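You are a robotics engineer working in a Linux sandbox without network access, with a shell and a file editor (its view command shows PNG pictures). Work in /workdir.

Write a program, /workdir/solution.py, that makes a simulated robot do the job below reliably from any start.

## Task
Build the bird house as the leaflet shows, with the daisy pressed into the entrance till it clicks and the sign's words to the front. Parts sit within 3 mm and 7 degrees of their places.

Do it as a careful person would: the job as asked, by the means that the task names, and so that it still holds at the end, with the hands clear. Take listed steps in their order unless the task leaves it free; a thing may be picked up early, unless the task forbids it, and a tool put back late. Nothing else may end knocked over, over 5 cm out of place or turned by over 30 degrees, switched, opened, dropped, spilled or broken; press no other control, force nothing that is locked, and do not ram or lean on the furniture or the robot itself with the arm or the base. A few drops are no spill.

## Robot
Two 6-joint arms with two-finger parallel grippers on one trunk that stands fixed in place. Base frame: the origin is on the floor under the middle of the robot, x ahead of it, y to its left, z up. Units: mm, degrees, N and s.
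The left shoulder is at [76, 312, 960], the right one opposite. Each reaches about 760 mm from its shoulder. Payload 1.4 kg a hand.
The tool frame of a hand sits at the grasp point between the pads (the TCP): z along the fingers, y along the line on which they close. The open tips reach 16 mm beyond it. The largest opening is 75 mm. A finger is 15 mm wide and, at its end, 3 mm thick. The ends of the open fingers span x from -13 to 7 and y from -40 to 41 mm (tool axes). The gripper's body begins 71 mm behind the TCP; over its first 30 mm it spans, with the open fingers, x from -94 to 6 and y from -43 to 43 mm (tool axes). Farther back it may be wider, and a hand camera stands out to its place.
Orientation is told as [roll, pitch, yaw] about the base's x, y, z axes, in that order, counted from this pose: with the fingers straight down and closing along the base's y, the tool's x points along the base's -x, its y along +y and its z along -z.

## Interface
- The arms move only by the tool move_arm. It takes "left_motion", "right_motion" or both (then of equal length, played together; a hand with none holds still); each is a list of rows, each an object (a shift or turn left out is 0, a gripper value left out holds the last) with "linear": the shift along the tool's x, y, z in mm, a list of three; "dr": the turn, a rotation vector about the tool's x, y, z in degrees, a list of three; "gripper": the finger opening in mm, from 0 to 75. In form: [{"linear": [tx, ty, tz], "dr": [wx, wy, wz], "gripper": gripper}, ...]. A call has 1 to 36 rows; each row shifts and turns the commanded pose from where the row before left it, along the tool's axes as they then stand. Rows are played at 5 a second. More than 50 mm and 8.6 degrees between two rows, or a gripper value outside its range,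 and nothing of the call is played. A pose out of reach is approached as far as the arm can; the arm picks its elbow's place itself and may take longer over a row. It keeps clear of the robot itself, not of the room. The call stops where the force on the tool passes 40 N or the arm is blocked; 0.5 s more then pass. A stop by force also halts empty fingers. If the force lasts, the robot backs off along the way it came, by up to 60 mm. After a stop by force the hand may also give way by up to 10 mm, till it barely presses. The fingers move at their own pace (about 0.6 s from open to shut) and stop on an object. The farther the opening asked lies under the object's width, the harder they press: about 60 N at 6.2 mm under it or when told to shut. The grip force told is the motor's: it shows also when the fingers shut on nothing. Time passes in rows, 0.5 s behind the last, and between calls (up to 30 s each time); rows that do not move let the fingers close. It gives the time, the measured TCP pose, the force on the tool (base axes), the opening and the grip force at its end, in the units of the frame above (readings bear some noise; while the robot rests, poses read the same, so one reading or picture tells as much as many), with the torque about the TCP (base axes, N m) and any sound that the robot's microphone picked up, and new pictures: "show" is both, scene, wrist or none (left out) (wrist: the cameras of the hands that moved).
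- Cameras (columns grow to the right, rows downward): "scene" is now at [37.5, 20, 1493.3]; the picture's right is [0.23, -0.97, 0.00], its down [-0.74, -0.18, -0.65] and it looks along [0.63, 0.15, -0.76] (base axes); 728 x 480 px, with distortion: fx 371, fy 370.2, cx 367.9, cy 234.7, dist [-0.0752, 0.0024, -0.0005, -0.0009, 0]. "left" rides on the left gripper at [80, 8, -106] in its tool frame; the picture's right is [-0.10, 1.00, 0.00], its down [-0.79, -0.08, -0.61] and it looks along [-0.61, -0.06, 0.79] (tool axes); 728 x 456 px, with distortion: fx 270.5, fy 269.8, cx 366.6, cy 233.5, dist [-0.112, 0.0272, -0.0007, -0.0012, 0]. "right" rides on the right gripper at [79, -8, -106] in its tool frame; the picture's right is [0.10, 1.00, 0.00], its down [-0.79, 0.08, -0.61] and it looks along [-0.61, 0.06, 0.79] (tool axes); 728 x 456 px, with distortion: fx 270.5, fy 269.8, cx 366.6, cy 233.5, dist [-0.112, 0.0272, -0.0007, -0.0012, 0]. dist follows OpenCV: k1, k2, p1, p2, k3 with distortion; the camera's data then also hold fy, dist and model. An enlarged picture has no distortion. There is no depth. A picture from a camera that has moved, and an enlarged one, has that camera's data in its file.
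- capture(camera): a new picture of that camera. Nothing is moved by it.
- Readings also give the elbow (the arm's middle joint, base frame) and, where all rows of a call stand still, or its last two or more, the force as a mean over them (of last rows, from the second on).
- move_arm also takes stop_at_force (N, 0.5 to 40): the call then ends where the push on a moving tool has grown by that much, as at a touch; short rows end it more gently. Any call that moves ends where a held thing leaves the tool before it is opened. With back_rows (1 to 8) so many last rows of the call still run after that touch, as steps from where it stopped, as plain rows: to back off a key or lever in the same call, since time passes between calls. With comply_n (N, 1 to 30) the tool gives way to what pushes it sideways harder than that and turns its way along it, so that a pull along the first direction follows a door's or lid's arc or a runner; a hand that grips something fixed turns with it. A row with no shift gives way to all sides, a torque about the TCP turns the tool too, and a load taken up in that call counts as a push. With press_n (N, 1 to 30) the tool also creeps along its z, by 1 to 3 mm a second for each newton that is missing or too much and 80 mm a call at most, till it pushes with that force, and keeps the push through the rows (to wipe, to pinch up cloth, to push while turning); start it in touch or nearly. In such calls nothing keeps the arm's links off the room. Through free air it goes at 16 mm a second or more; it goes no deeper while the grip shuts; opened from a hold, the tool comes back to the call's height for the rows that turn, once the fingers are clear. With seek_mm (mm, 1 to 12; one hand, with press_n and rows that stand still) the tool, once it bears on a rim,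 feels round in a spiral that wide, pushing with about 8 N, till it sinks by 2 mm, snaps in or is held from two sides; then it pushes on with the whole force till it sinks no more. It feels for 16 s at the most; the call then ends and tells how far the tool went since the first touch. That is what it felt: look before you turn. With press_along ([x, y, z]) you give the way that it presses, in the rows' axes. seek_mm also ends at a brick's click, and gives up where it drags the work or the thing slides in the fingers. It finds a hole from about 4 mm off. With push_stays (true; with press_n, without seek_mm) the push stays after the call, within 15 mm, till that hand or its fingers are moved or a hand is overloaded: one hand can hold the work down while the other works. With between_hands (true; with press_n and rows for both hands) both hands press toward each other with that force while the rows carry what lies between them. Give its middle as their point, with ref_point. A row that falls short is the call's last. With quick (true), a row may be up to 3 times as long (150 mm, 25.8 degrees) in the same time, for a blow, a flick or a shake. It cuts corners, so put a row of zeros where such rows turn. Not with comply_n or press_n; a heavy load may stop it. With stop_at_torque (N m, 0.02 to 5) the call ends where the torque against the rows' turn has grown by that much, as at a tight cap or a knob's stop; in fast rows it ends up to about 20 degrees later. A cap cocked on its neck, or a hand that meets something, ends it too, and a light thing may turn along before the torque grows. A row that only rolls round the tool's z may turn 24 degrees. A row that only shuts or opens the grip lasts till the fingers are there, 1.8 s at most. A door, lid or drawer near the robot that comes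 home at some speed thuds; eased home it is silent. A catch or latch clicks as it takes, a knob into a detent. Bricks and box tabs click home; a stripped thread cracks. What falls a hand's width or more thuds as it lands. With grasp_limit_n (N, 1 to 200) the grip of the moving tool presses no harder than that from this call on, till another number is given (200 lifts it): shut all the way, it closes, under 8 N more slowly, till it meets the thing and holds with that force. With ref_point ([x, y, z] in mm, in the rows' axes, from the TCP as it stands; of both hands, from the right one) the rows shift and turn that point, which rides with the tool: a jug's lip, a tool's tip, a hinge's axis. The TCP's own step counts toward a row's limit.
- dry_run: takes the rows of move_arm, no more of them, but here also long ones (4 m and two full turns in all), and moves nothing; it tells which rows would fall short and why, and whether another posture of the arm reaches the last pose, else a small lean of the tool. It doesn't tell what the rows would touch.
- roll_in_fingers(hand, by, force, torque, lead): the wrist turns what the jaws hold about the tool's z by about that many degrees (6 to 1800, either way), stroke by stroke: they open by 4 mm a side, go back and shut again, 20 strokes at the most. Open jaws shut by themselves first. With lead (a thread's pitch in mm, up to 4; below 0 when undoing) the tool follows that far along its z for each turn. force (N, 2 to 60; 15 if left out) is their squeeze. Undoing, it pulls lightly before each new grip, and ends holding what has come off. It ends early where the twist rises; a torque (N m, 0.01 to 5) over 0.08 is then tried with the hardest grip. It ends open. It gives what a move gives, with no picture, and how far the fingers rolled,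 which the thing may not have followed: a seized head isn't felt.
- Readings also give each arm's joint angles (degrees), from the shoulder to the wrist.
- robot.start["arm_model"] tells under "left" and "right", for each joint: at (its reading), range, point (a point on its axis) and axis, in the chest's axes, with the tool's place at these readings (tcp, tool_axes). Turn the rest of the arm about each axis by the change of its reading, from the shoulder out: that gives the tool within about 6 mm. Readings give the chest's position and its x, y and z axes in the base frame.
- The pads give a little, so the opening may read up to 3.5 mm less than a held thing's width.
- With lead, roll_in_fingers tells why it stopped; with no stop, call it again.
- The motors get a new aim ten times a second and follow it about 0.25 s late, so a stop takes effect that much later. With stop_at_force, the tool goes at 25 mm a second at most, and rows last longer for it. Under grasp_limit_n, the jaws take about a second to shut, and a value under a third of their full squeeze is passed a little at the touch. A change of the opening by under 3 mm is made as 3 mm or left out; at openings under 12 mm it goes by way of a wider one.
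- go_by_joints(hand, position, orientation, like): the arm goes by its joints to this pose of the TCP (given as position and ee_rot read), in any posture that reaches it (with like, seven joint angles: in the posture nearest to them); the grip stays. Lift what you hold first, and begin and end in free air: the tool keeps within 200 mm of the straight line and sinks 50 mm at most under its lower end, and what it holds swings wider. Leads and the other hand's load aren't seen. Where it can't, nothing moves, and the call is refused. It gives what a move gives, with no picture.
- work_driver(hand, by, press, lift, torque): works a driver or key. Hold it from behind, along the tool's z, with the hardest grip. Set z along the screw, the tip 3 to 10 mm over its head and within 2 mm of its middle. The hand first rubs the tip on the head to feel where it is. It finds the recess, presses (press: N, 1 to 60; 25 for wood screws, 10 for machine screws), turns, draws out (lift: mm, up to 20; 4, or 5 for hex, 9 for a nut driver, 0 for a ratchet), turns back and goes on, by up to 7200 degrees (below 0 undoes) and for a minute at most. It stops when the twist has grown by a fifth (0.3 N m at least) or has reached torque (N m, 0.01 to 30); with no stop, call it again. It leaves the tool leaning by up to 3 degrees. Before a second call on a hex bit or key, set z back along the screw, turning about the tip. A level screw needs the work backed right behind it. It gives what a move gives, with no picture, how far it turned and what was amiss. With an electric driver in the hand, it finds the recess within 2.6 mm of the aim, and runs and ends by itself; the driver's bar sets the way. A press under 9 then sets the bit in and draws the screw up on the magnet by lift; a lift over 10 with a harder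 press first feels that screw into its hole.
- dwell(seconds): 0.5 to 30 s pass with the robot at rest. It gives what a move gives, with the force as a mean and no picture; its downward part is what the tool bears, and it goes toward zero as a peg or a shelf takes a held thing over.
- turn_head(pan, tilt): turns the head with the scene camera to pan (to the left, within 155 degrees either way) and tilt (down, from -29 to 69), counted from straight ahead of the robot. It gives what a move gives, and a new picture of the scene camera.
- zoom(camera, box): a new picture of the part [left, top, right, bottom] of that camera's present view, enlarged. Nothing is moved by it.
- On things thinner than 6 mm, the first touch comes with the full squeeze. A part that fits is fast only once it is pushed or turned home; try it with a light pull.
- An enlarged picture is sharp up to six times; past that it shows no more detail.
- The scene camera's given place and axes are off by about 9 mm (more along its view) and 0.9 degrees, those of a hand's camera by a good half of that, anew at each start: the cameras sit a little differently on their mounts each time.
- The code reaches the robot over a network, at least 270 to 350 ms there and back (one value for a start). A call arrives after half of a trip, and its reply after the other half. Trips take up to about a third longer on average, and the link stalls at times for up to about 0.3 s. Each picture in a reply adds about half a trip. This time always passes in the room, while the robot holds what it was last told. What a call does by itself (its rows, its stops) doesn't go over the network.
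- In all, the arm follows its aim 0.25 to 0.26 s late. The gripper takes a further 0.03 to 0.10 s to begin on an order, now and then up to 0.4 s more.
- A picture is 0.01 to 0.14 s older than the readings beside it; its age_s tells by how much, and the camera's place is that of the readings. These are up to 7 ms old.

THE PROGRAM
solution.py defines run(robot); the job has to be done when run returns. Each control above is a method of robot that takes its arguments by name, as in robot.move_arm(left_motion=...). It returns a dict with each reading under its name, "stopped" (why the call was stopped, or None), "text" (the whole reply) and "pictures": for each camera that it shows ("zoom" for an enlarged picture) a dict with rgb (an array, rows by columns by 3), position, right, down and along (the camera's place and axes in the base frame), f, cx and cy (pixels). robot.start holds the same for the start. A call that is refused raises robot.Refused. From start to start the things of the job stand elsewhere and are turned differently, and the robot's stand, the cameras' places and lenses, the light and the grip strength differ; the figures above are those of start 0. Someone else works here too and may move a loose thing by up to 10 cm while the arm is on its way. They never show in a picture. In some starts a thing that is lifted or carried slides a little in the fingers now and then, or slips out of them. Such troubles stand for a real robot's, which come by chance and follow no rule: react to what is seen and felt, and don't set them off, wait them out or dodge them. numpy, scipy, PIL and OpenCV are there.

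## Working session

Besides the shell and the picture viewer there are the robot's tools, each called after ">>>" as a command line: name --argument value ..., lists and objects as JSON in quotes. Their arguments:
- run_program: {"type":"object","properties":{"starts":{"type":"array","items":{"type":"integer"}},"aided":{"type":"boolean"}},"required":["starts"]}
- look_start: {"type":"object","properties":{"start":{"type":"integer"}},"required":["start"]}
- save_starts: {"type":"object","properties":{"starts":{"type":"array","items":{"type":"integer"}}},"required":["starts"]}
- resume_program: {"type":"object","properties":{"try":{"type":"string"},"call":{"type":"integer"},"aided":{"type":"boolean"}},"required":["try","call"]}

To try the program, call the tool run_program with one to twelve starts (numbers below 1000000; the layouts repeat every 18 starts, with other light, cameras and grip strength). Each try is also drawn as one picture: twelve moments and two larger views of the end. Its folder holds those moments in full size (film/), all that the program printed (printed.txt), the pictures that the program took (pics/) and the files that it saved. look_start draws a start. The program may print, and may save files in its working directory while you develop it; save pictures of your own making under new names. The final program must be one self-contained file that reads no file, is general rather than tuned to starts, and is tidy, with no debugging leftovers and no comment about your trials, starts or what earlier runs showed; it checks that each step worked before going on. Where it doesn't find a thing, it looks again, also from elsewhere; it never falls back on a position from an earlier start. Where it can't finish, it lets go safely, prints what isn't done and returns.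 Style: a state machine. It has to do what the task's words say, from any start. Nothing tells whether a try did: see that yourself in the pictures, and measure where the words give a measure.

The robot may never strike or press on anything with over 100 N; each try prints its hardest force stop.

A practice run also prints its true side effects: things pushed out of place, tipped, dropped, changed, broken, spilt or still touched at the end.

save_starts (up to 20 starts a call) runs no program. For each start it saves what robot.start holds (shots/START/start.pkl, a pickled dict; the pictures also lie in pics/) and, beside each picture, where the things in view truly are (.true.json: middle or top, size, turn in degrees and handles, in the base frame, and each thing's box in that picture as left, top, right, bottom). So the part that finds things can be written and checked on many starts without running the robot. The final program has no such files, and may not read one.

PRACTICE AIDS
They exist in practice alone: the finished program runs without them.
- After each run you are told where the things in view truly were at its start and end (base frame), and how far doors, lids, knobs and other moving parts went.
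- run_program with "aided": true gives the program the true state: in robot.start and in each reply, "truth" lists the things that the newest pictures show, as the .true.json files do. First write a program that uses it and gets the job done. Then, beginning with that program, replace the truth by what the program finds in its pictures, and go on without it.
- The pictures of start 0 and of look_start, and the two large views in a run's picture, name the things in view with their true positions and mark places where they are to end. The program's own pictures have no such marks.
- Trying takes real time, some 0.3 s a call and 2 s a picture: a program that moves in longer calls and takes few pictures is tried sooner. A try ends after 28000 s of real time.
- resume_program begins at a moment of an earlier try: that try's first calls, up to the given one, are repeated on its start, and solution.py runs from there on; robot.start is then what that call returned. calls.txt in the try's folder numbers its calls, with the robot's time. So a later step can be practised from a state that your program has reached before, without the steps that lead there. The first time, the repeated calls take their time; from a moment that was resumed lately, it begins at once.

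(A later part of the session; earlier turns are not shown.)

```bash
cd /workdir && cat src/h_job.py && cat src/b_vision.py | sed -n 1,225p
```

```text
# ---------------------------------------------------------------- the job

PATIENCE = 24  # surveys and setbacks in a row that bring the house no further
GRACE = 6  # so many more serve to put a held part away


class Job:
    """The state machine: each state is a method that gives the next one."""

    def __init__(self, robot):
        self.link = Link(robot)
        self.scene = Scene(self.link)
        self.hands = [Hand(self.link, name, self.scene) for name in ("left", "right")]
        for hand, other in zip(self.hands, self.hands[::-1]):
            hand.other = other
        self.unready = list(self.hands)
        self.part = self.plan = self.steadying = self.righting = self.base = None
        self.fruitless, self.fewest_open, self.leeway, self.roof_lifts = 0, len(STEPS), 1.0, 0

    def run(self, state):
        while state:
            try:
                state = state()
            except Trouble as trouble:
                print(f"Setback: {trouble}.")
                self.fruitless += 1
                state = self.recover if self.fruitless < PATIENCE + GRACE else self.give_up

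    @property
    def holder(self):
        return next((hand for hand in self.hands if hand.part), None)

    def survey(self):
        self.fruitless, self.plan = self.fruitless + 1, None
        if self.fruitless > PATIENCE + (GRACE if self.holder else 0):
            return self.give_up
        for hand in self.hands:
            hand.park()
        self.scene.survey()
        return self.take_bearings if self.unready else self.choose

    def take_bearings(self):
        self.unready[0].take_bearings()
        self.unready.pop(0).park()
        self.scene.origin = np.mean([hand.errors[12:15] for hand in self.hands], 0)
        return self.take_bearings if self.unready else self.survey

    def choose(self):
        """Picks the next step of the leaflet, the part for it and the way to get it there."""
        scene, steps = self.scene, self.scene.open_steps()
        if len(steps) < self.fewest_open:
            self.fruitless, self.fewest_open = 0, len(steps)
        self.righting = None if self.holder or self.fruitless > PATIENCE / 2 else self.plan_righting()
        if self.righting:
            return self.set_right
        if not steps:
            return self.finish
        kind, held = STEPS[steps[0]].kind, self.holder and [self.holder.part]
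        if held and (held[0].kind is not kind or self.holder.setbacks > 2 or self.fruitless > PATIENCE):
            return self.stow
        can_shove = scene.astray() > 1 and not held and len(steps) < len(STEPS)
        if can_shove and steps[0] <= 4 and scene.astray() > self.leeway:
            return self.turn_plate
        goal = scene.slot(steps[0])
        if len(steps) == len(STEPS):
            goal = min(map(scene.slot, (2, 3)), key=lambda place: norm(place.pose[:3, 3] - self.hands[0].shoulder))
        parts = held or sorted((part for part in scene.standing() if part.kind is kind and part.step is None),
                               key=lambda part: norm(part.pose[:3, 3] - scene.bases["plate"][:3, 3]))
        if not parts:
            return self.lift_roof if self.plan_lift() else self.search
        for planner in (self.plan_direct, self.plan_by_socket, self.plan_by_rest):
            for self.part in parts:
                self.plan = planner(self.part, goal)
                if self.plan:
                    return self.steady if held else self.pick
            if can_shove:
                return self.turn_plate
        if held:
            return self.stow
        if self.plan_lift():
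            return self.lift_roof
        raise Trouble(f"the {kind.name} cannot be brought to its place")

    def plan_lift(self):
        """Plans to take up the loose roof if it may hide a part or be in a hand's way. Gives the plan; or None."""
        scene, roof = self.scene, self.scene.parts[ROOF_STEP]
        if (roof.pose is None or scene.open_steps()[0] >= ROOF_STEP or self.roof_lifts > 2
                or ROOF.distance(roof.pose, scene.busy_spots()).min() > 120):
            return None
        here = Place(scene, "right", inv(scene.bases["right"]) @ roof.pose, 0)
        self.part, self.plan = roof, self.plan_direct(roof, here)
        return self.plan

    def lift_roof(self):
        """The survey then shows what was under the roof, so that it can be stowed clear of that."""
        self.roof_lifts += 1
        self.plan.arm.take(self.part, self.plan)
        return self.survey

    def search(self):
        """Looks with the hands' cameras for parts that the head's camera does not show."""
        for hand in self.hands:
            hand.look_around()
            hand.park()
        return self.survey

    def stow(self):
        """Gets rid of a held part that cannot go to its place now."""
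        hand = self.holder
        self.part, room = hand.part, hand.room()
        stops = self.scene.rests(self.part) + (self.scene.holders(self.part.kind) if hand.setbacks < 5 else [])
        self.plan = min((direct_plan([hand], self.part, stop, room) for stop in stops), key=cost_of, default=None)
        if self.plan and hand.setbacks < 7:
            return self.carry
        hand.put_down()
        return self.survey

    def plan_direct(self, part, goal):
        hands = sorted(self.hands, key=lambda hand: norm(hand.shoulder - part.pose[:3, 3]))
        if part.kind is not A_DAISY:
            return direct_plan(hands, part, goal, hands[0].room(part))
        gable = self.scene.built(goal.guides[0])
        for hand in hands:
            helper = hand.other
            found = ways(helper, gable.kind, STEADYING, self.scene.pose_of(gable), Z, helper.room(gable), PICK_PLAY)
            for grasp in sorted(found, key=lambda grasp: grasp.cost + found[grasp].cost)[:3]:
                balls = arm_balls(helper, helper.solve([found[grasp].part @ grasp.hand])[0], hand_balls(12))[0]
                if plan := direct_plan([hand], part, goal, Room(self.scene.obstacles(part), balls)):
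                    self.steadying = gable, grasp, found[grasp]
                    return plan
        return None

    def plan_by_socket(self, part, goal):
        return detour_plan(self.hands, part, goal, self.scene.sockets(part, goal), self.hands[0].room(part))

    def plan_by_rest(self, part, goal):
        stops = self.scene.sockets(part, goal) + self.scene.rests(part)
        return detour_plan(self.hands, part, goal, stops, self.hands[0].room(part))

    def plan_righting(self):
        """A hand, and how it can set right a built-in part that is askew; or None."""
        for part, motion in self.scene.askew(min(1.4 + 0.25 * self.fruitless, TOLERANCE)):
            pose = self.scene.pose_of(part)
            options = [(grasp.cost + way.cost, hand, part, grasp, way, motion) for hand in self.hands for grasp, way
                       in ways(hand, part.kind, RIGHTING[part.kind], pose, Z, hand.room(part), PICK_PLAY).items()]
            if options:
                return min(options, key=lambda option: option[0])[1:]
        return None

    def set_right(self):
        hand, *how = self.righting
        hand.set_right(*how)
        return self.survey

    @property
    def two_handed(self):
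        return self.part.kind is A_DAISY and self.plan.goal.step is not None

    def turn_plate(self):
        scene = self.scene
        if scene.astray() < 4:
            self.leeway += 0.4
        strokes = [(stroke, hand, handle) for handle in map(scene.built, range(8)) if handle
                   for hand in self.hands if (stroke := hand.stroke(handle, scene.way_home()))]
        if not strokes:
            raise Trouble("the plate cannot be turned")
        stroke, hand, handle = min(strokes, key=lambda option: option[0][0])
        hand.shove(handle, *stroke[1:])
        return self.survey

    def pick(self):
        self.plan.arm.take(self.part, self.plan)
        return self.steady

    def steady(self):
        """The other hand takes hold of the gable into which the daisy is pressed."""
        if self.two_handed:
            self.plan.arm.other.grasp(*self.steadying)
        return self.carry

    def carry(self):
        self.base = self.plan.arm.carry(self.plan)
        return self.insert

    def insert(self):
        hand = self.plan.arm
        if not self.plan.goal.sink:
            hand.lay_down(self.plan, self.base)
        elif self.two_handed:
            hand.press_home(hand.enter(self.plan, self.base))
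            return self.release_both
        else:
            hand.push_home(hand.enter(self.plan, self.base), self.plan.goal.sink)
        return self.release

    def release(self):
        self.plan.arm.let_go(self.plan.grasp, self.plan.place)
        return self.check

    def release_both(self):
        """The click has told that the daisy is fast in the gable."""
        hand, goal = self.plan.arm, self.plan.goal
        hand.part, self.part.held, self.part.step, self.part.seat = None, False, goal.step, goal.slot
        hand.let_go(self.plan.grasp, self.plan.place)
        hand.other.let_go(*self.steadying[1:], PICK_PLAY)
        return self.survey

    def check(self):
        """Looks, from a second place if need be, whether the part sits as it should."""
        hand, part, goal = self.plan.arm, self.part, self.plan.goal
        seat = hand.sight_seat(part, self.plan)
        if seat is None or not seated(part.kind, goal.slot, seat):
            hand.step_back()
            seat = hand.sight_seat(part, self.plan)
        if seat is None:
            raise Trouble(f"the {part.kind.name} is not to be seen in its place")
        self.scene.settle(part, goal, seat)
        if part.step != goal.step:
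            raise Trouble(f"the {part.kind.name} does not sit right")
        return self.survey

    def recover(self):
        if self.holder:
            self.holder.setbacks += 1
            self.holder.taken_by.cost += 1.0
        elif self.plan:
            self.plan.grasp.cost += 1.5
        for hand in sorted(self.hands, key=lambda hand: not hand.part):
            hand.back_off()
        return self.survey

    def finish(self):
        undone = [STEPS[step].kind.name for step in self.scene.open_steps()]
        undone += [f"setting the {part.kind.name} straight" for part, _ in self.scene.askew(TOLERANCE)]
        print(f"Not done: {', '.join(undone)}." if undone else "The bird house is built.")

    def give_up(self):
        for hand in self.hands:
            for action in (hand.back_off, hand.park, *[hand.put_down, hand.park] * bool(hand.part)):
                try:
                    action()
                except Trouble as trouble:
                    print(f"While letting go: {trouble}.")
        return self.finish


def run(robot):
    job = Job(robot)
    job.run(job.survey)


# ---------------------------------------------------------------- pictures and fitting shapes to them

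# Turns the logarithms of red, green and blue into brightness and two colour contrasts, alike in any light.
TONES = np.float32([(1 / 3, 1 / 3, 1 / 3), (-2, 2, 0), (0.6, 0.6, -1.2)]).T
FAINT_EDGE = 0.07  # the strength at which an edge counts by half


class View:
    """One picture with its camera."""

    def __init__(self, picture):
        self.rgb = np.asarray(picture["rgb"])
        self.height, self.width = self.rgb.shape[:2]
        axes = np.array([picture["right"], picture["down"], picture["along"]]).T
        self.told = np.array(picture["position"])
        self.pose = frame(Rotation.from_matrix(axes).as_matrix(), self.told)
        self.focal = np.array([picture["f"], picture.get("fy", picture["f"])])
        self.centre = np.array([picture["cx"], picture["cy"]])
        self.dist = np.array(picture.get("dist", [0.0] * 5), float)
        self.layers = {}

    def pixels(self, points):
        """Where points, given in the camera's axes, show."""
        depth = np.maximum(points[..., 2], 1.0)
        x, y = (points[..., 0] / depth).clip(-2.5, 2.5), (points[..., 1] / depth).clip(-2.5, 2.5)
        k1, k2, p1, p2, k3 = self.dist
        r2 = x * x + y * y
        gain = 1 + r2 * (k1 + r2 * (k2 + r2 * k3))
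        u = x * gain + 2 * p1 * x * y + p2 * (r2 + 2 * x * x)
        v = y * gain + 2 * p2 * x * y + p1 * (r2 + 2 * y * y)
        return np.stack([u, v], -1) * self.focal + self.centre

    def inside(self, pixels, margin=3):
        return ((pixels > margin) & (pixels < (self.width - 1 - margin, self.height - 1 - margin))).all(-1)

    def soft(self, blur):
        if blur not in self.layers:
            self.layers[blur] = cv2.GaussianBlur(self.rgb.astype(np.float32), (0, 0), blur) + 25
        return self.layers[blur]

    def sample(self, image, pixels):
        shape = pixels.shape[:-1]
        flat = pixels.reshape(-1, 2).astype(np.float32)
        flat = np.pad(flat, ((0, -len(flat) % 512), (0, 0))).reshape(-1, 512, 2)
        values = cv2.remap(image, flat, None, cv2.INTER_LINEAR, borderMode=cv2.BORDER_REPLICATE)
        return values.reshape(-1, *image.shape[2:])[:int(np.prod(shape))].reshape(*shape, *image.shape[2:])


class Outline:
    """The edge points of a shape that a view shows, with the way in which they move in it."""

    def __init__(self, view, shape, pose, cover=(), only=None):
        self.view = view
        local = inv(view.pose) @ pose
        eye = inv(local)[:3, 3]
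        sight = unit(eye - shape.points)
        facing = (shape.normals * sight[:, None]).sum(2)
        keep = (facing.max(1) > 0.02) & ~(shape.rounded & (facing.min(1) > 0))
        rim = np.cross(sight, shape.along)
        keep &= norm(rim) > 0.15
        seen = apply(local, shape.points)
        keep &= view.inside(view.pixels(seen)) & (seen[:, 2] > 20)
        if only is not None:
            keep &= only(shape.points)
        index = np.flatnonzero(keep)
        lifted = shape.points[index] + 0.12 * shape.normals[index].sum(1) + 0.3 * sight[index]
        shown = ~shape.hides(np.eye(4), eye, lifted)
        lifted = apply(pose, lifted)
        for other, other_pose in cover:
            shown &= ~other.hides(other_pose, view.pose[:3, 3], lifted)
        index = index[shown]
        rim = unit(rim) * np.sign((rim * shape.normals.sum(1)).sum(1, keepdims=True))
        self.points = (shape.cores + shape.fillet * rim)[index]
        self.share = shape.share[index]
        self.pixels = view.pixels(apply(local, self.points))
        self.tangent = unit(view.pixels(apply(local, self.points + 0.2 * shape.along[index])) - self.pixels)
        self.normal = self.tangent[:, ::-1] * (1, -1)

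    def moves(self, pose):
        """How far each point moves across its edge when the shape goes to another pose."""
        pixels = self.view.pixels(apply(inv(self.view.pose) @ pose, self.points))
        return ((pixels - self.pixels) * self.normal).sum(1)

    def profile(self, reach, blur, step):
        """The strength of an edge at each distance across each point."""
        steps = np.arange(-round(reach / step) - 1, round(reach / step) + 2) * step
        across = self.pixels[:, None] + steps[:, None] * self.normal[:, None]
        image = self.view.soft(blur)
        rgb = sum(self.view.sample(image, across + k * blur * self.tangent[:, None]) for k in (-2, 0, 2)) / 3
        level = rgb.mean(1, keepdims=True) if reach < 16 else rgb[:, 1:-1]
        strength = norm((rgb[:, 2:] - rgb[:, :-2]) / level @ TONES) / (2 * step) * np.hypot(blur, 0.9) * 2.5
        return steps[1:-1], strength * self.view.inside(across[:, 1:-1], 1)

    def match(self, reach, blur):
        """For each point the distance to the likeliest edge, and how clear that edge is (0 to 1)."""
        step = max(0.5, blur / 2)
        steps, strength = self.profile(reach + step, blur, step)
        left, mid, right = strength[:, :-2], strength[:, 1:-1], strength[:, 2:]
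        clear = mid ** 2 / (mid ** 2 + FAINT_EDGE ** 2)
        merit = ((mid >= left) & (mid > right)) * clear * mid ** 0.25 * np.exp(-(steps[1:-1] / reach) ** 2)
        rows, best = np.arange(len(mid)), merit.argmax(1)
        left, mid, right = left[rows, best], mid[rows, best], right[rows, best]
        fine = (0.5 * (left - right) / np.minimum(left - 2 * mid + right, -1e-9)).clip(-1, 1)
        return steps[1:-1][best] + fine * step, clear[rows, best] * (merit[rows, best] > 0)


class Fit:
    """Fits unknowns so that shapes meet the edges in pictures.

    Each item is (view, shape, a function from the unknowns to the shape's pose, what may cover it, which points
    count). The spread tells how far each unknown may lie from zero.
    """

    def __init__(self, items, spread):
        self.items = [tuple(item) + ((), None)[len(item) - 3:] for item in items]
        self.spread = np.array(spread, float)
        self.value = np.zeros(len(self.spread))
        self.support, self.shown, self.merit = 0.0, 0.0, -1.0

    def outlines(self):
        found = [(Outline(view, shape, pose(self.value), cover, only), pose)
                 for view, shape, pose, cover, only in self.items]
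        return [(outline, pose) for outline, pose in found if len(outline.points)]

    def slopes(self, outlines):
        steps = np.diag(np.minimum(self.spread, 1.0) * 0.02)
        return np.concatenate([np.array([outline.moves(pose(self.value + step)) / step.sum() for step in steps]).T
                               for outline, pose in outlines])

    def search(self, trials, blur):
        """Goes to that one of many changes of the unknowns at which most edges are met."""
        outlines = self.outlines()
        if not outlines:
            return self
        pick = slice(None, None, 1 + sum(len(o.points) for o, _ in outlines) // 500)
        moves = np.float32(self.slopes(outlines)[pick]) @ np.float32(trials).T / (blur / 2)
        reach = min(int(np.abs(moves).max()) + 1, 300)
        strength = np.concatenate([o.profile(reach * blur / 2, blur, blur / 2)[1] for o, _ in outlines])[pick]
        share = np.concatenate([o.share for o, _ in outlines])[pick]
        clear = strength / (strength + 3 * FAINT_EDGE)
        clear = (clear - cv2.blur(clear, (21, 1))) * share[:, None]
        columns = (moves + reach + 0.5).astype(int).clip(0, 2 * reach)
        merit = np.take_along_axis(clear, columns, 1).sum(0) / share.sum()
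        merit -= 0.002 * (((self.value + trials) / self.spread) ** 2).sum(1)
        self.value, self.merit = self.value + trials[merit.argmax()], merit.max()
        return self

    def refine(self, reaches):
        """Draws the edges onto the likeliest ones within each of these reaches (in pixels) in turn."""
        for reach in reaches:
            outlines = self.outlines()
            if not outlines:
                self.support, self.shown = 0.0, 0.0
                return self
            blur = 0.8 if reach < 4 else 1.4 if reach < 10 else 2.4
            gap, clear = np.concatenate([o.match(reach, blur) for o, _ in outlines], 1)
            share = np.concatenate([o.share for o, _ in outlines])
            slopes = self.slopes(outlines)
            change = np.zeros(len(self.value))
            for scale in reach * np.array([1.0, 0.6, 0.4, 0.3, 0.3]):
                rest = gap - slopes @ change
                weight = share * clear / (1 + (rest / scale) ** 2) ** 2 / (2 * scale) ** 2
                normal = slopes.T @ (slopes * weight[:, None]) + np.diag(self.spread ** -2)
                change = np.linalg.solve(normal, slopes.T @ (weight * gap) - self.value / self.spread ** 2)
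            self.value = self.value + change
            met = share * clear * (np.abs(gap - slopes @ change) < 1.0)
            self.support, self.shown = met.sum() / max(share.sum(), 20), share.sum()
        return self


def grid(*axes):
    """All combinations of values; each axis is (half its range, its step), or None for zero alone."""
    ranges = [[0.0] if axis is None else np.arange(-round(axis[0] / axis[1]), round(axis[0] / axis[1]) + 1) * axis[1]
              for axis in axes]
    return np.stack(np.meshgrid(*ranges, indexing="ij"), -1).reshape(-1, len(axes))


Sighting = collections.namedtuple("Sighting", "pose support shown")


def locate(views, shape, guesses, spread, span=None, cover=(), axes=None):
    """Fits a shape near a guessed pose, or near the best of several.

    It shifts and turns in the given axes, or else about its middle. The span is the grid that is searched in the
    first view; further views add detail.
    """
    def begin(guess):
        pivot = shift(apply(guess, shape.middle)) if axes is None else axes
        local = inv(pivot) @ guess
        fit = Fit([(views[0], shape, lambda v: pivot @ nudge(v) @ local, cover)], spread)
        return fit.search(trials, 2.0) if span else fit

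    def finish(fit):
        fit.refine((10, 7, 5, 3, 2) if span else (5, 3, 2))
        fit.items = [(view, *fit.items[0][1:]) for view in views]
        fit.refine((5, 3, 2, 2) if len(views) > 1 else (2,))
        return Sighting(fit.items[0][2](fit.value), fit.support, fit.shown)

    trials = grid(*span) if span else None
    fits = sorted(map(begin, np.reshape(guesses, (-1, 4, 4))), key=lambda fit: -fit.merit)
    return max(map(finish, fits[:4]), key=lambda seen: seen.support)


def better(likely, other, margin=0.1):
    """The likelier of two sightings, unless the other fits clearly better."""
    return other if other.support > likely.support + margin else likely


def across(view, pose, reach, step, swing, turn_step):
    """The span of shifts across the line of sight to a pose, and of turns about the upright."""
    along = np.abs(np.reshape(pose, (-1, 4, 4))[0, :3, 3] - view.pose[:3, 3]).argmax()
    return *[None if axis == along else (reach, step) for axis in range(3)], None, None, (swing, turn_step)


def locate_widely(view, shape, pose, doubt, cover):
    """Fits a plate or a board that may be 40 mm and 6 degrees from the pose, times the doubt."""
    spread = np.array((20, 20, 12, 4, 4, 5)) * doubt
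    guesses = [shift(step * doubt) @ pose for step in grid((28, 28), (28, 28), (12, 12))]
    seen = locate([view], shape, guesses, spread, across(view, pose, *np.array((14, 2, 6, 2)) * doubt), cover)
    if seen.support > 0.8:
        return seen
    guesses = [seen.pose @ nudge(step * doubt) for step in grid(None, None, (6, 6), (3, 3), (3, 3), None)]
    return better(seen, locate([view], shape, guesses, spread / 2, across(view, pose, 6, 1, 3, 1), cover), 0)
```

```bash
cd /workdir && cat dev/t94.py && cat dev/t93.py && cat dev/rp.py && cat mk.sh
```

```text
exec(open('/workdir/dev/rp.py').read())
import inspect,textwrap
src=open('/workdir/src/g_hand.py').read()
def variant(name,*pairs):
    m=re.search(r'    def '+name+r'\(.*?\n\n    (def|#)',src,re.S).group(0);m=textwrap.dedent(m[:m.rindex('\n\n')])
    for a,b in pairs: assert a in m,a;m=m.replace(a,b)
    d={};exec(m,globals(),d);return d[name]
_l=locate;LAST=[]
def locate(*a,**k): r=_l(*a,**k);LAST.append(r);return r
if __name__=='__main__':
  V={'now':variant('sight_held'),'lean2':variant('sight_held',('(4, 0.7, 2 * depth, lean, 4, lean)','(4, 0.7, 2 * depth, max(lean,2), 4, max(lean,2))'),('0.75):','0.87):')),
   'near2':variant('sight_held',('4 if kind.rolls else 0.8','4 if kind.rolls else 2'))}
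  for run,lo,hi in [('047_start242',438,457),('038_start148',381,420),('039_start157',340,380),('042_start220',319,360),('042_start212',376,410),('038_start147',347,420),('042_start222',411,440),('042_start219',402,440)]:
    R=Rec(run)
    for j,h,views,n in R.places():
        if lo<n<hi and h.part.kind in PANELS:
            fh=h.first_hold;s=f'{run} {n} {h.part.kind.name[:5]}'
            for name,f in V.items():
                h.first_hold=fh;LAST.clear()
                try: f(h,views)
                except Trouble as t: s+=' T'
                s+=f' | {name} {max(x.support for x in LAST):.2f} {offset(inv(h.taken_by.hand),h.hold).round(1)}'
            h.first_hold=fh;print(s,flush=True)
exec(open('/workdir/dev/rp.py').read())
import os
out=[]
for d in sorted(glob.glob('/workdir/runs/03[6-9]*')+glob.glob('/workdir/runs/04[2-4]*')):
    run=d.split('/')[-1]
    if not os.path.exists(d+'/states.pkl'): continue
    S,PL=states(run);keys=[k for k in S if k[1]!='held'];L=pickle.load(open(d+'/log.pkl','rb'))
    for k,key in enumerate(keys[:-1]):
        if key[1]=='pick' and keys[k+1][1]=='steady':
            try: a=state(S,key)
            except Exception as e: break
            if a.part.kind not in PANELS or a.part.pose[2,2]<.9: continue
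            e=[e for e in L if key[0]<e[0]<=keys[k+1][0] and e[1]==a.part.kind.name];P=max(e[-3:],key=lambda e:e[5])
            w=lambda T:(yaw_of(T)-yaw_of(a.scene.bases['left'])+90)%180-90
            ins=[q for q in keys[k+1:] if q[1] in('release','recover')][0]
            hs=[e[5] for e in L if keys[k+1][0]<e[0]<=ins[0] and e[1]==a.part.kind.name]
            out.append((abs(w(P[4])),f'{run} {key[0]} {a.part.kind.name} head yaw {w(a.part.pose):.1f} hand yaw {w(P[4]):.1f} sup {P[5]:.2f} held sup {max(hs):.2f}',max(hs),P[5],w(a.part.pose)))
out.sort(reverse=True);print(len(out),np.percentile([o[0] for o in out],[50,90,99]))
for o in out[:10]: print(o[1])
print();
for o in sorted(out,key=lambda o:o[2])[:10]: print(o[1])
print();
for o in sorted(out,key=lambda o:o[3])[:6]: print(o[1])
# replay harness: job states with the recorded pictures and readings
exec(open('/workdir/dev/dv.py').read());exec(open('/workdir/dev/probe.py').read().split('_locate=')[0]);exec(open('/workdir/dev/st.py').read())
class Rec:
    def __init__(s,run):
        s.run=run;s.S,s.PL=states(run);s.lines={}
        s.notes={};n=0
        for l in open(f'/workdir/runs/{run}/spy.txt'):
            if l.startswith('#'): s.notes.setdefault(n,[]).append(l[1:].strip())
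            else: n=int(l.split()[0]);s.lines[n]=l
        fs=sorted(glob.glob(f'/workdir/runs/{run}/pics/*.png'),key=lambda p:int(p.split('/')[-1].split('_')[0]));fs=[f for f in fs if '/000_' not in f]
        ns=[n for n,l in s.lines.items() if l.split()[1] in ('capture','zoom','turn_head')]
        s.files=dict(zip(ns,fs[len(fs)-len(ns):]));s.keys=list(s.S)
    def job(s,key,n=None):
        j=state(s.S,key);link=type('L',(),{})();link.latest={}
        for o in (j,j.scene,*j.hands): o.link=link
        s.at(j,key[0] if n is None else n);return j
    def at(s,j,n):
        for h in j.hands:
            ps=[p for p in s.PL if p[1]==h.name and p[0]<=n]
            if not ps:
                if f'{h.name}_position' not in j.link.latest:
                    T=h.chain.forward(h.parking)[0][0]
                    j.link.latest.update({f'{h.name}_position':T[:3,3],f'{h.name}_ee_rot':Rotation.from_matrix((T@DOWN)[:3,:3]).as_euler('xyz',degrees=True),f'{h.name}_joint angles':np.insert(h.parking[0],2,0),f'{h.name}_finger_gap':75})
                continue
            p=ps[-1];gap=float(re.search(r'gap=([\d.]+)',s.lines[p[0]]).group(1))
            j.link.latest.update({f'{h.name}_position':p[3][:3,3],f'{h.name}_ee_rot':Rotation.from_matrix((p[3]@DOWN)[:3,:3]).as_euler('xyz',degrees=True),f'{h.name}_joint angles':np.insert(p[4],2,0),f'{h.name}_finger_gap':gap})
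    def view(s,hand,n):
        v=load(s.files[n]);v.pose=hand.pose@hand.mount;v.call=n;return v
    def places(s):
        """(job, hand, views, call) of every look at a held part and its place"""
        for k,key in enumerate(s.keys):
            if key[1] in('carry','insert'):
                end=s.keys[k+1][0] if k+1<len(s.keys) else 10**6
                ns=[n for n in range(key[0]+1,min(end,max(s.lines))+1) if n in s.files and n+1 in s.files and n-1 not in s.files]
                if ns: j=s.job(key)
                for n in ns:
                    s.at(j,n);h=j.plan.arm
                    yield j,h,[s.view(h,n),s.view(h,n+1)],n+1
RUNS=['028_start21','028_start25','028_start4','028_start44','028_start6','029_start11','029_start12','029_start21','029_start25','029_start4','029_start5']
def inspections(R):
    """(job before the survey with its new bases, the house's view, call)"""
    L=pickle.load(open(f'/workdir/runs/{R.run}/log.pkl','rb'))
    for k,key in enumerate(R.keys[:-1]):
        if key[1]=='survey' and R.keys[k+1][1]=='choose':
            j=R.job(key);after=state(R.S,R.keys[k+1])
            if not any(p.step is not None for p in j.scene.parts): continue
            j.scene.bases=after.scene.bases
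            for p,q in zip(j.scene.parts,after.scene.parts):
                if p.step is None: p.pose,p.step,p.seat=q.pose,q.step,q.seat
            es=[e for e in L if key[0]<e[0]<=R.keys[k+1][0] and e[6] is not None]
            if es:
                v=load(R.files[es[0][2][0][0]]);v.pose=es[0][2][0][1];yield j,v,es[0][0]
#!/bin/bash
# dev build: [-r run call] [experiment files]   (-r embeds the job's state at that call, for resume_program)
cd /workdir; : > /tmp/resume.py
if [ "$1" = -r ]; then python - $2 $3 > /tmp/resume.py <<'P'
import sys,pickle,base64
S=pickle.load(open(f'runs/{sys.argv[1]}/states.pkl','rb'))[0];k=[k for k in S if k[0]==int(sys.argv[2])][0]
print(f'CALL0={k[0]}\nRESUME=({k[1]!r},{base64.b64encode(S[k])!r})');print(k,file=sys.stderr)
P
shift 3; fi
cat src/*.py dev/probe.py /tmp/resume.py "$@" dev/spy.py > solution.py; python -m py_compile solution.py
```

```bash
cd /workdir && cp -r src bak/src_047 && cat src/c_parts.py
```

```text
# ---------------------------------------------------------------- the kit
# Each part has x to its right and y to its back, and its origin where it bears on what carries it.

def mirrored(half):
    """A whole outline from its right half, which is listed from the bottom up."""
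    return list(half) + [(-x, z) for x, z in half[::-1] if x]


def peg(width, thick, length):
    return slab(mirrored([(width / 2 - 0.8, -length), (width / 2, 2.5 - length), (width / 2, 0)]), thick)


def on_faces(outline, thick):
    return [mark(outline, side * thick / 2, UPRIGHT) for side in (-1, 1)]


POST_HOLES = [(42, 64), (-42, 64), (42, -20), (-42, -20)]
PLATE = Shape([block(200, 160, -16, 0)],
              [mark(rectangle(13, 13, x, y), 0) for x, y in POST_HOLES]
              + [mark(rectangle(41, 5, x, -68), 0) for x in (-60, 60)] + [mark(rectangle(9, 5, -73.5, -46), 0)]
              + [mark(oval(24, 13, x, y, 20), 0) for x, y in ((2, -38), (-2, -54), (2, -70))])

POST_SIDE = np.array([(10, -10, 0), (10, -2.6, 0), (5.7, -2.6, 0), (5.7, 2.6, 0), (10, 2.6, 0)])
POST = Shape([Prism(np.concatenate([apply(turn(Z * 90 * k), POST_SIDE)[:, :2] for k in range(4)]), 0, 100),
              peg(12, 12, 11)], (), 2.5)
WALL = Shape([slab(mirrored([(34, 0), (35.5, 3), (35.5, 97), (34, 100)]), 4)], (), 2.5)
GABLE_OUTLINE = mirrored([(34, 0), (35.5, 3), (35.5, 119), (0, 154)])
GABLE = Shape([slab(GABLE_OUTLINE, 4)], (), 2.5)
ENTRANCE_HEIGHT = 84
ENTRANCE = Shape([slab(GABLE_OUTLINE, 4)],
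                 [rim for size in (25, 28, 39) for rim in on_faces(oval(size, size, 0, ENTRANCE_HEIGHT), 4)], 2.5)
PICKET = np.array(mirrored([(5, 0), (5, 33), (0, 40)]))
FENCE = Shape([slab(PICKET + (x, 0), 5) for x in (-24, -8, 8, 24)]
              + [block(64, 4, low, low + 7) for low in (0, 20)] + [peg(40, 4, 11)], (), 1.5)
SIGN = Shape([peg(8, 4, 11.5), block(15, 11, 0, 4), block(12, 4, 4, 46), slab(oval(48, 32, 0, 60), 6)], (), 1.5)
BIRD = Shape([Prism(oval(4, 4, corners=16), -11.5, -10), Prism(oval(6, 6, corners=16), -10, 0),
              Prism(oval(12, 12, corners=16), 0, 3.6, fillet=0.3), slab(oval(30, 22, 0, 13.9), 14, fillet=2),
              slab(oval(14, 14, 11.4, 26.7), 12, fillet=1.2),
              slab([(17.5, 24.1), (25.5, 26.5), (17.5, 29.3)], 4, fillet=0.3),
              slab([(-12.4, 12.9), (-7.4, 20.1), (-23.2, 31.3), (-28.3, 24.1)], 6, fillet=0.8)],
             on_faces(oval(2.4, 2.4, 12.9, 28.6, 8), 12), 1.2)
PETAL = oval(16, 12.4, 19.3, 0, 16)
DAISY = Shape([Prism(ring(24, 17), -9, 0), Prism(ring(30, 17), 0, 15)]
              + [Prism(PETAL, 0, 3, turn(Z * 45 * k)) for k in range(8)], (), 1.5)
ROOF_SLOPE = [(0, 0), (66, -66), (69.5, -62.5), (3.5, 3.5)]
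ROOF = Shape([slab(ROOF_SLOPE, 120), slab([(-x, z) for x, z in ROOF_SLOPE[::-1]], 120), block(14, 122, 2, 26),
              block(12, 78, -17.5, -4)], [mark(rectangle(6.7, 6.7), 26)])

BOARD = Shape([block(280, 300, -6, 0)], (), 6)
TABLE_TOP, BOARD_TOP, PLATE_TOP = 750.0, 756.0, 766.0

# Colours, as the two contrasts of View.tones less those of the table.
LAWN, BROWN, GREEN, WHITE = (0.47, 0.17), (-0.39, 0.32), (0.2, 0.14), (0.03, -0.09)
PINK, BLUE, YELLOW = (-0.3, 0.0), (0.6, -0.5), (-0.22, 0.8)


@dataclasses.dataclass(eq=False)
class Grasp:
    """The hand's pose in a part's frame, and the part's width between the fingers; low ones touch the table."""
    hand: np.ndarray
    width: float
    tilt: float = 0.0
    cost: float = 0.0
    low: bool = False

    def shortfall(self, sink):
        """How far short of home the part has to be let go, because the fingers would meet its guides."""
        tips = apply(self.hand, [(-6, 0, 16), (6, 0, 16)])[:, 2].min()
        return max(0.0, sink + 3 - tips) if self.width > 66 else 0.0


def grasps(point, closing, width, depth=6.0, cost=0.0, turns=(0, 180), tilts=range(-120, 121, 10)):
    """Ways for the hand to hold a point of a part, at many tilts; closing is the heading of the closing line."""
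    return [Grasp(tool_pose(point, closing - 90 + flip, tilt) @ shift(0, 0, -depth), width, tilt, cost)
            for flip in turns for tilt in tilts]


def tip_grasps(point, width, thick, cost, turns=(0, 180), spare=1.7):
    """Ways to hold a lying part across its width with the fingers' corners, which stay so far above its lower face."""
    found = []
    for flip, side, slant in itertools.product(turns, (-1, 1), range(-50, 51, 10)):
        tilt, down = side * (90 - slant), apply(turn(Z * (flip - 90)), side * X)
        hand = tool_pose(point, flip - 90, tilt) @ shift(side * 3.5 * np.sign(slant), 0, -13.5)
        lowest = ((apply(hand, [(-6, 0, 16), (6, 0, 16)]) - point) @ down).max()
        found.append(Grasp(shift(down * (thick / 2 - spare - lowest)) @ hand, width, tilt, cost, spare < 2))
    return found


def grasps_along(heights, width, thick, turns=(0, 180), spare=1.7):
    return [grasp for z in heights for grasp in tip_grasps((0, 0, z), width, thick, 5 + spare / 7, turns, spare)]


def grasps_across(spans, thick):
    """Ways to hold a lying part between pairs of points (x, z) of its outline."""
    found = []
    for a, b in spans:
        (x, z), (wide, high) = np.add(a, b) / 2, np.subtract(b, a)
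        span = shift(x, 0, z) @ turn(Y * np.degrees(np.arctan2(-high, wide)))
        found += [dataclasses.replace(grasp, hand=span @ grasp.hand)
                  for grasp in tip_grasps((0, 0, 0), np.hypot(wide, high), thick, 5)]
    return found


def ranked(holds, tilt, leeway=30):
    """The grasps, with a cost for straying from a tilt, best first."""
    return sorted((dataclasses.replace(g, cost=g.cost + (abs(g.tilt - tilt) / leeway) ** 1.5) for g in holds),
                  key=lambda g: g.cost)


def hull(*solids):
    return Shape(solids, (), 9)


def lying(height, middle, sides=(90, -90)):
    """A part's poses on its faces, about the point of the table under its middle."""
    return [shift(0, 0, height) @ turn(X * side) @ shift(0, 0, -middle) for side in sides]


class Kind:
    """A kind of part.

    shape, solid: its look and its rough solid. patch: the piece of it that has the colour.
    twins: in how many turns about its z it is the same. rests: its poses on a flat top.
    mouth: its points that first meet its place, sink mm before it is home. slack: how far these may be off in x and y.
    wobble: how far it may sit off its place (mm and degrees). push: the most force with which it is put in.
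    holds: its grasps. tilt: the hand's tilt that suits it best. rolls: whether it may roll between the fingers.
    rough: more grasps, by which it can be got out of an awkward spot where it lies.
    """

    def __init__(self, name, shape, solid, colour, twins, rests, mouth, sink, slack, wobble, holds, tilt=25,
                 patch=None, rolls=False, push=8, rough=()):
        self.rolls, self.push, self.rough = rolls, push, list(rough)
        self.name, self.shape, self.solid, self.colour, self.rests = name, shape, solid, colour, rests
        self.mouth, self.sink, self.slack, self.wobble = np.array(mouth, float), sink, np.array(slack), wobble
        self.twins = [turn(Z * 360 * k / twins) for k in range(twins)]
        self.grasps = ranked(holds, tilt)
        self.balls = np.c_[solid.points, np.zeros(len(solid.points))]
        self.patch = solid if patch is None else hull(*shape.solids[patch])


PEG_WOBBLE, PANEL_WOBBLE = (0.5, 0.5, 0.5, 1, 1, 3), (0.8, 0.6, 0.5, 1, 0.8, 1)
PANEL_MOUTH = [(-34, 0, 0), (34, 0, 0)]
GABLE_SOLID = hull(slab(mirrored([(35.5, 0), (35.5, 119), (0, 154)]), 4))


def gable_grasps(turns):
    return (grasps((0, 0, 112), 0, 71, 9, 0, turns) + grasps((0, 0, 126), 90, 4, 6, 4, turns)
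            + grasps((0, 0, 112), 90, 4, 6, 4.2, turns) + tip_grasps((0, 0, 112), 71, 4, 4, turns))


A_POST = Kind("post", POST, hull(block(20, 20, 0, 100), block(12, 12, -11, 0)), WHITE, 4,
              lying(10, 50, (90,)) + [shift(0, 0, 11)], [(0, 0, -11)], 11, (0.5, 0.5), PEG_WOBBLE,
              grasps((0, 0, 80), 90, 20, 3, turns=(0,)) + grasps((0, 0, 80), 90, 20, 11, 2, (0,)),
              rough=[g for spare in (4, 14) for g in grasps_along(range(8, 95, 14), 20, 20, (0,), spare)])
A_WALL = Kind("side wall", WALL, hull(block(71, 4, 0, 100)), GREEN, 2,
              lying(2, 50, (90,)), PANEL_MOUTH, 100, (1.3, 0.45), PANEL_WOBBLE,
              grasps((0, 0, 90), 0, 71, 9, 0, (0,), range(-60, 61, 5)) + grasps((0, 0, 82), 90, 4, 6, 4, (0,))
              + grasps((0, 0, 89), 90, 4, 6, 4.4, (0,)) + grasps((-12, 0, 87), 90, 4, 6, 4.8)
              + tip_grasps((0, 0, 85), 71, 4, 4, (0,)), push=4, rough=grasps_along(range(10, 95, 14), 71, 4, (0,)))
A_GABLE = Kind("plain gable", GABLE, GABLE_SOLID, GREEN, 2,
               lying(2, 70, (90,)), PANEL_MOUTH, 100, (1.3, 0.45), PANEL_WOBBLE, gable_grasps((0,)), push=4,
               rough=grasps_along(range(10, 110, 14), 71, 4, (0,)))
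AN_ENTRANCE = Kind("entrance gable", ENTRANCE, GABLE_SOLID, GREEN, 1,
                   lying(2, 70), PANEL_MOUTH, 100, (1.3, 0.45), PANEL_WOBBLE, gable_grasps((0, 180)), push=4,
                   rough=grasps_along(range(10, 110, 14), 71, 4))
A_DAISY = Kind("daisy", DAISY, hull(Prism(oval(24, 24, corners=8), -9, 0), Prism(oval(55, 55, corners=12), 0, 2),
                                    Prism(oval(30, 30, corners=24), 0, 15)), YELLOW, 8,
               [shift(0, 0, 9), shift(0, 0, 15) @ turn(X * 180)], [(0, 0, -9)], 9, (0.5, 0.5), PEG_WOBBLE,
               [g for closing in (0, 15, 30) for g in grasps((0, 0, 9.7), closing, 30, 12, turns=(0,))], 0,
               slice(1, 2), True)
A_SIGN = Kind("sign", SIGN, hull(block(8, 4, -11.5, 0), block(15, 11, 0, 4), block(12, 4, 4, 46),
                                 slab(oval(48, 32, 0, 60, 12), 6)), PINK, 1,
              lying(4.3, 35), [(0, 0, -11.5)], 11.5, (0.7, 0.4), PEG_WOBBLE,
              grasps((0, 0, 60), 90, 6, 6, 1) + grasps((-12, 0, 63), 90, 6, 6, 1.2) + grasps((0, 0, 60), 0, 48, 5)
              + tip_grasps((0, 0, 60), 48, 6, 4), patch=slice(3, 4), rough=grasps_along((16, 30), 12, 7))
A_FENCE = Kind("fence", FENCE, hull(block(64, 5, 0, 27), block(58, 5, 27, 40), block(40, 4, -11, 0)), WHITE, 2,
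               lying(2.5, 15, (90,)), [(-19, 0, -11), (19, 0, -11)], 11, (0.7, 0.4), (0.5, 0.5, 0.5, 2, 0.5, 1),
               grasps((0, 0, 24), 90, 5, 6, 0.5, (0,)) + grasps((0, 0, 23.5), 0, 64, 7, 0, (0,), range(-60, 61, 5))
               + [g for x in (12, 22) for g in grasps((x, 0, 26), 90, 5, 8, 0.5 + x / 40)]
               + tip_grasps((0, 0, 23.5), 64, 5, 4, (0,)), rough=grasps_along((3.5,), 64, 5, (0,)))
A_ROOF = Kind("roof", ROOF, hull(*ROOF.solids), WHITE, 2,
              [shift(0, 0, 66)], [(0, -39, -17.5), (0, 39, -17.5)], 17.5, (2.0, 0.7), (1, 1, 1, 1.5, 2, 1.5),
              grasps((0, 0, 13), 0, 14, 11, turns=(0,)), push=0)
A_BIRD = Kind("bird", BIRD, hull(block(6, 6, -11, 0), block(12, 12, 0, 4), slab(oval(30, 21, 0, 14, 8), 14),
                                 block(14, 12, 20, 34, 12), block(53, 6, 22, 30, -1)), BLUE, 1,
              [shift(0, 0, 11.5)] + lying(7, 14), [(0, 0, -11.5)], 11.5, (0.5, 0.5), (0.5, 0.5, 0.5, 2, 2, 4),
              grasps((0, 0, 15), 90, 14, 8) + grasps((0, 0, 17), 90, 14, 8, 0.5, tilts=(-55, -45, -35, 35, 45, 55))
              + grasps((-1.2, 0, 25.5), 0, 53, 7, 1.0) + tip_grasps((-1.2, 0, 25.5), 53, 14, 2),
              patch=slice(3, 7), rolls=True, push=0,
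              rough=grasps_across([((-3.5, -10.5), (26.5, 26)), ((1, -12), (11.5, 33.7)), ((0.5, -12), (-23.2, 31.3)),
                                   ((13.3, 8.8), (-26.5, 27))], 14))
PANELS = (A_WALL, A_GABLE, AN_ENTRANCE)
CROWN = (A_ROOF, A_BIRD)  # these sway along the ridge with the loose gables that carry them

# Grasps of parts that are built in: to steady the gable, and to set the roof or a post right.
STEADYING = ranked(grasps((0, 0, 131), 90, 4), 70, 15)
RIGHTING = {A_ROOF: ranked(grasps((0, -38, 15), 0, 14, 11), 25), A_POST: A_POST.grasps}

# The leaflet's steps: each part, its place on the plate, and the earlier steps whose parts guide it there.
Step = collections.namedtuple("Step", "kind slot guides")
STEPS = [Step(A_POST, shift(x, y, 0), ()) for x, y in POST_HOLES] + [
    Step(A_WALL, standing(42, 22, 0, 90), (2, 0)), Step(A_WALL, standing(-42, 22, 0, 90), (3, 1)),
    Step(A_GABLE, shift(0, 64, 0), (1, 0)), Step(AN_ENTRANCE, shift(0, -20, 0), (3, 2)),
    Step(A_DAISY, shift(0, -22, ENTRANCE_HEIGHT) @ UPRIGHT, (7,)), Step(A_SIGN, shift(-73.5, -46, 0), ()),
    Step(A_FENCE, shift(-60, -68, 0), ()), Step(A_FENCE, shift(60, -68, 0), ()),
    Step(A_ROOF, shift(0, 22, 154), (7, 6)), Step(A_BIRD, shift(0, 22, 180), (12,))]
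ROOF_STEP = 12

# The holders on the two boards: the part that each carries, its place, its hole's width and depth, and its height.
HOLDERS = {"left": [(A_POST, (x, -110, 12), (13, 13, 12)) for x in (105, 35, -35, -105)]
           + [(A_WALL, (x, -20, 0), (73, 5, 20)) for x in (65, -65)]
           + [(A_GABLE, (-65, 90, 0), (73, 5, 20)), (AN_ENTRANCE, (65, 90, 0), (73, 5, 20))],
           "right": [(A_SIGN, (95, -30, 12), (9, 5, 12)), (A_BIRD, (100, 85, 12), (6.4, 6.4, 12))]
           + [(A_FENCE, (x, -110, 12), (41, 5, 12)) for x in (-85, 15)]}


def holder(place, size):
    (x, y, _), (w, d, h) = place, size
    return Shape([block(w + 12, d + 12, 0, h, x, y)],
                 [mark(rectangle(w, d, x, y), h), mark(rectangle(w + 12.2, d + 12.2, x, y), 0.1)], 1.5)


def board(holders):
    shapes = [holder(place, size) for _, place, size in holders]
    return Shape(BOARD.solids + [shape.solids[0] for shape in shapes], sum((shape.marks for shape in shapes), []), 5)


BOARDS = {side: board(holders) for side, holders in HOLDERS.items()}
```

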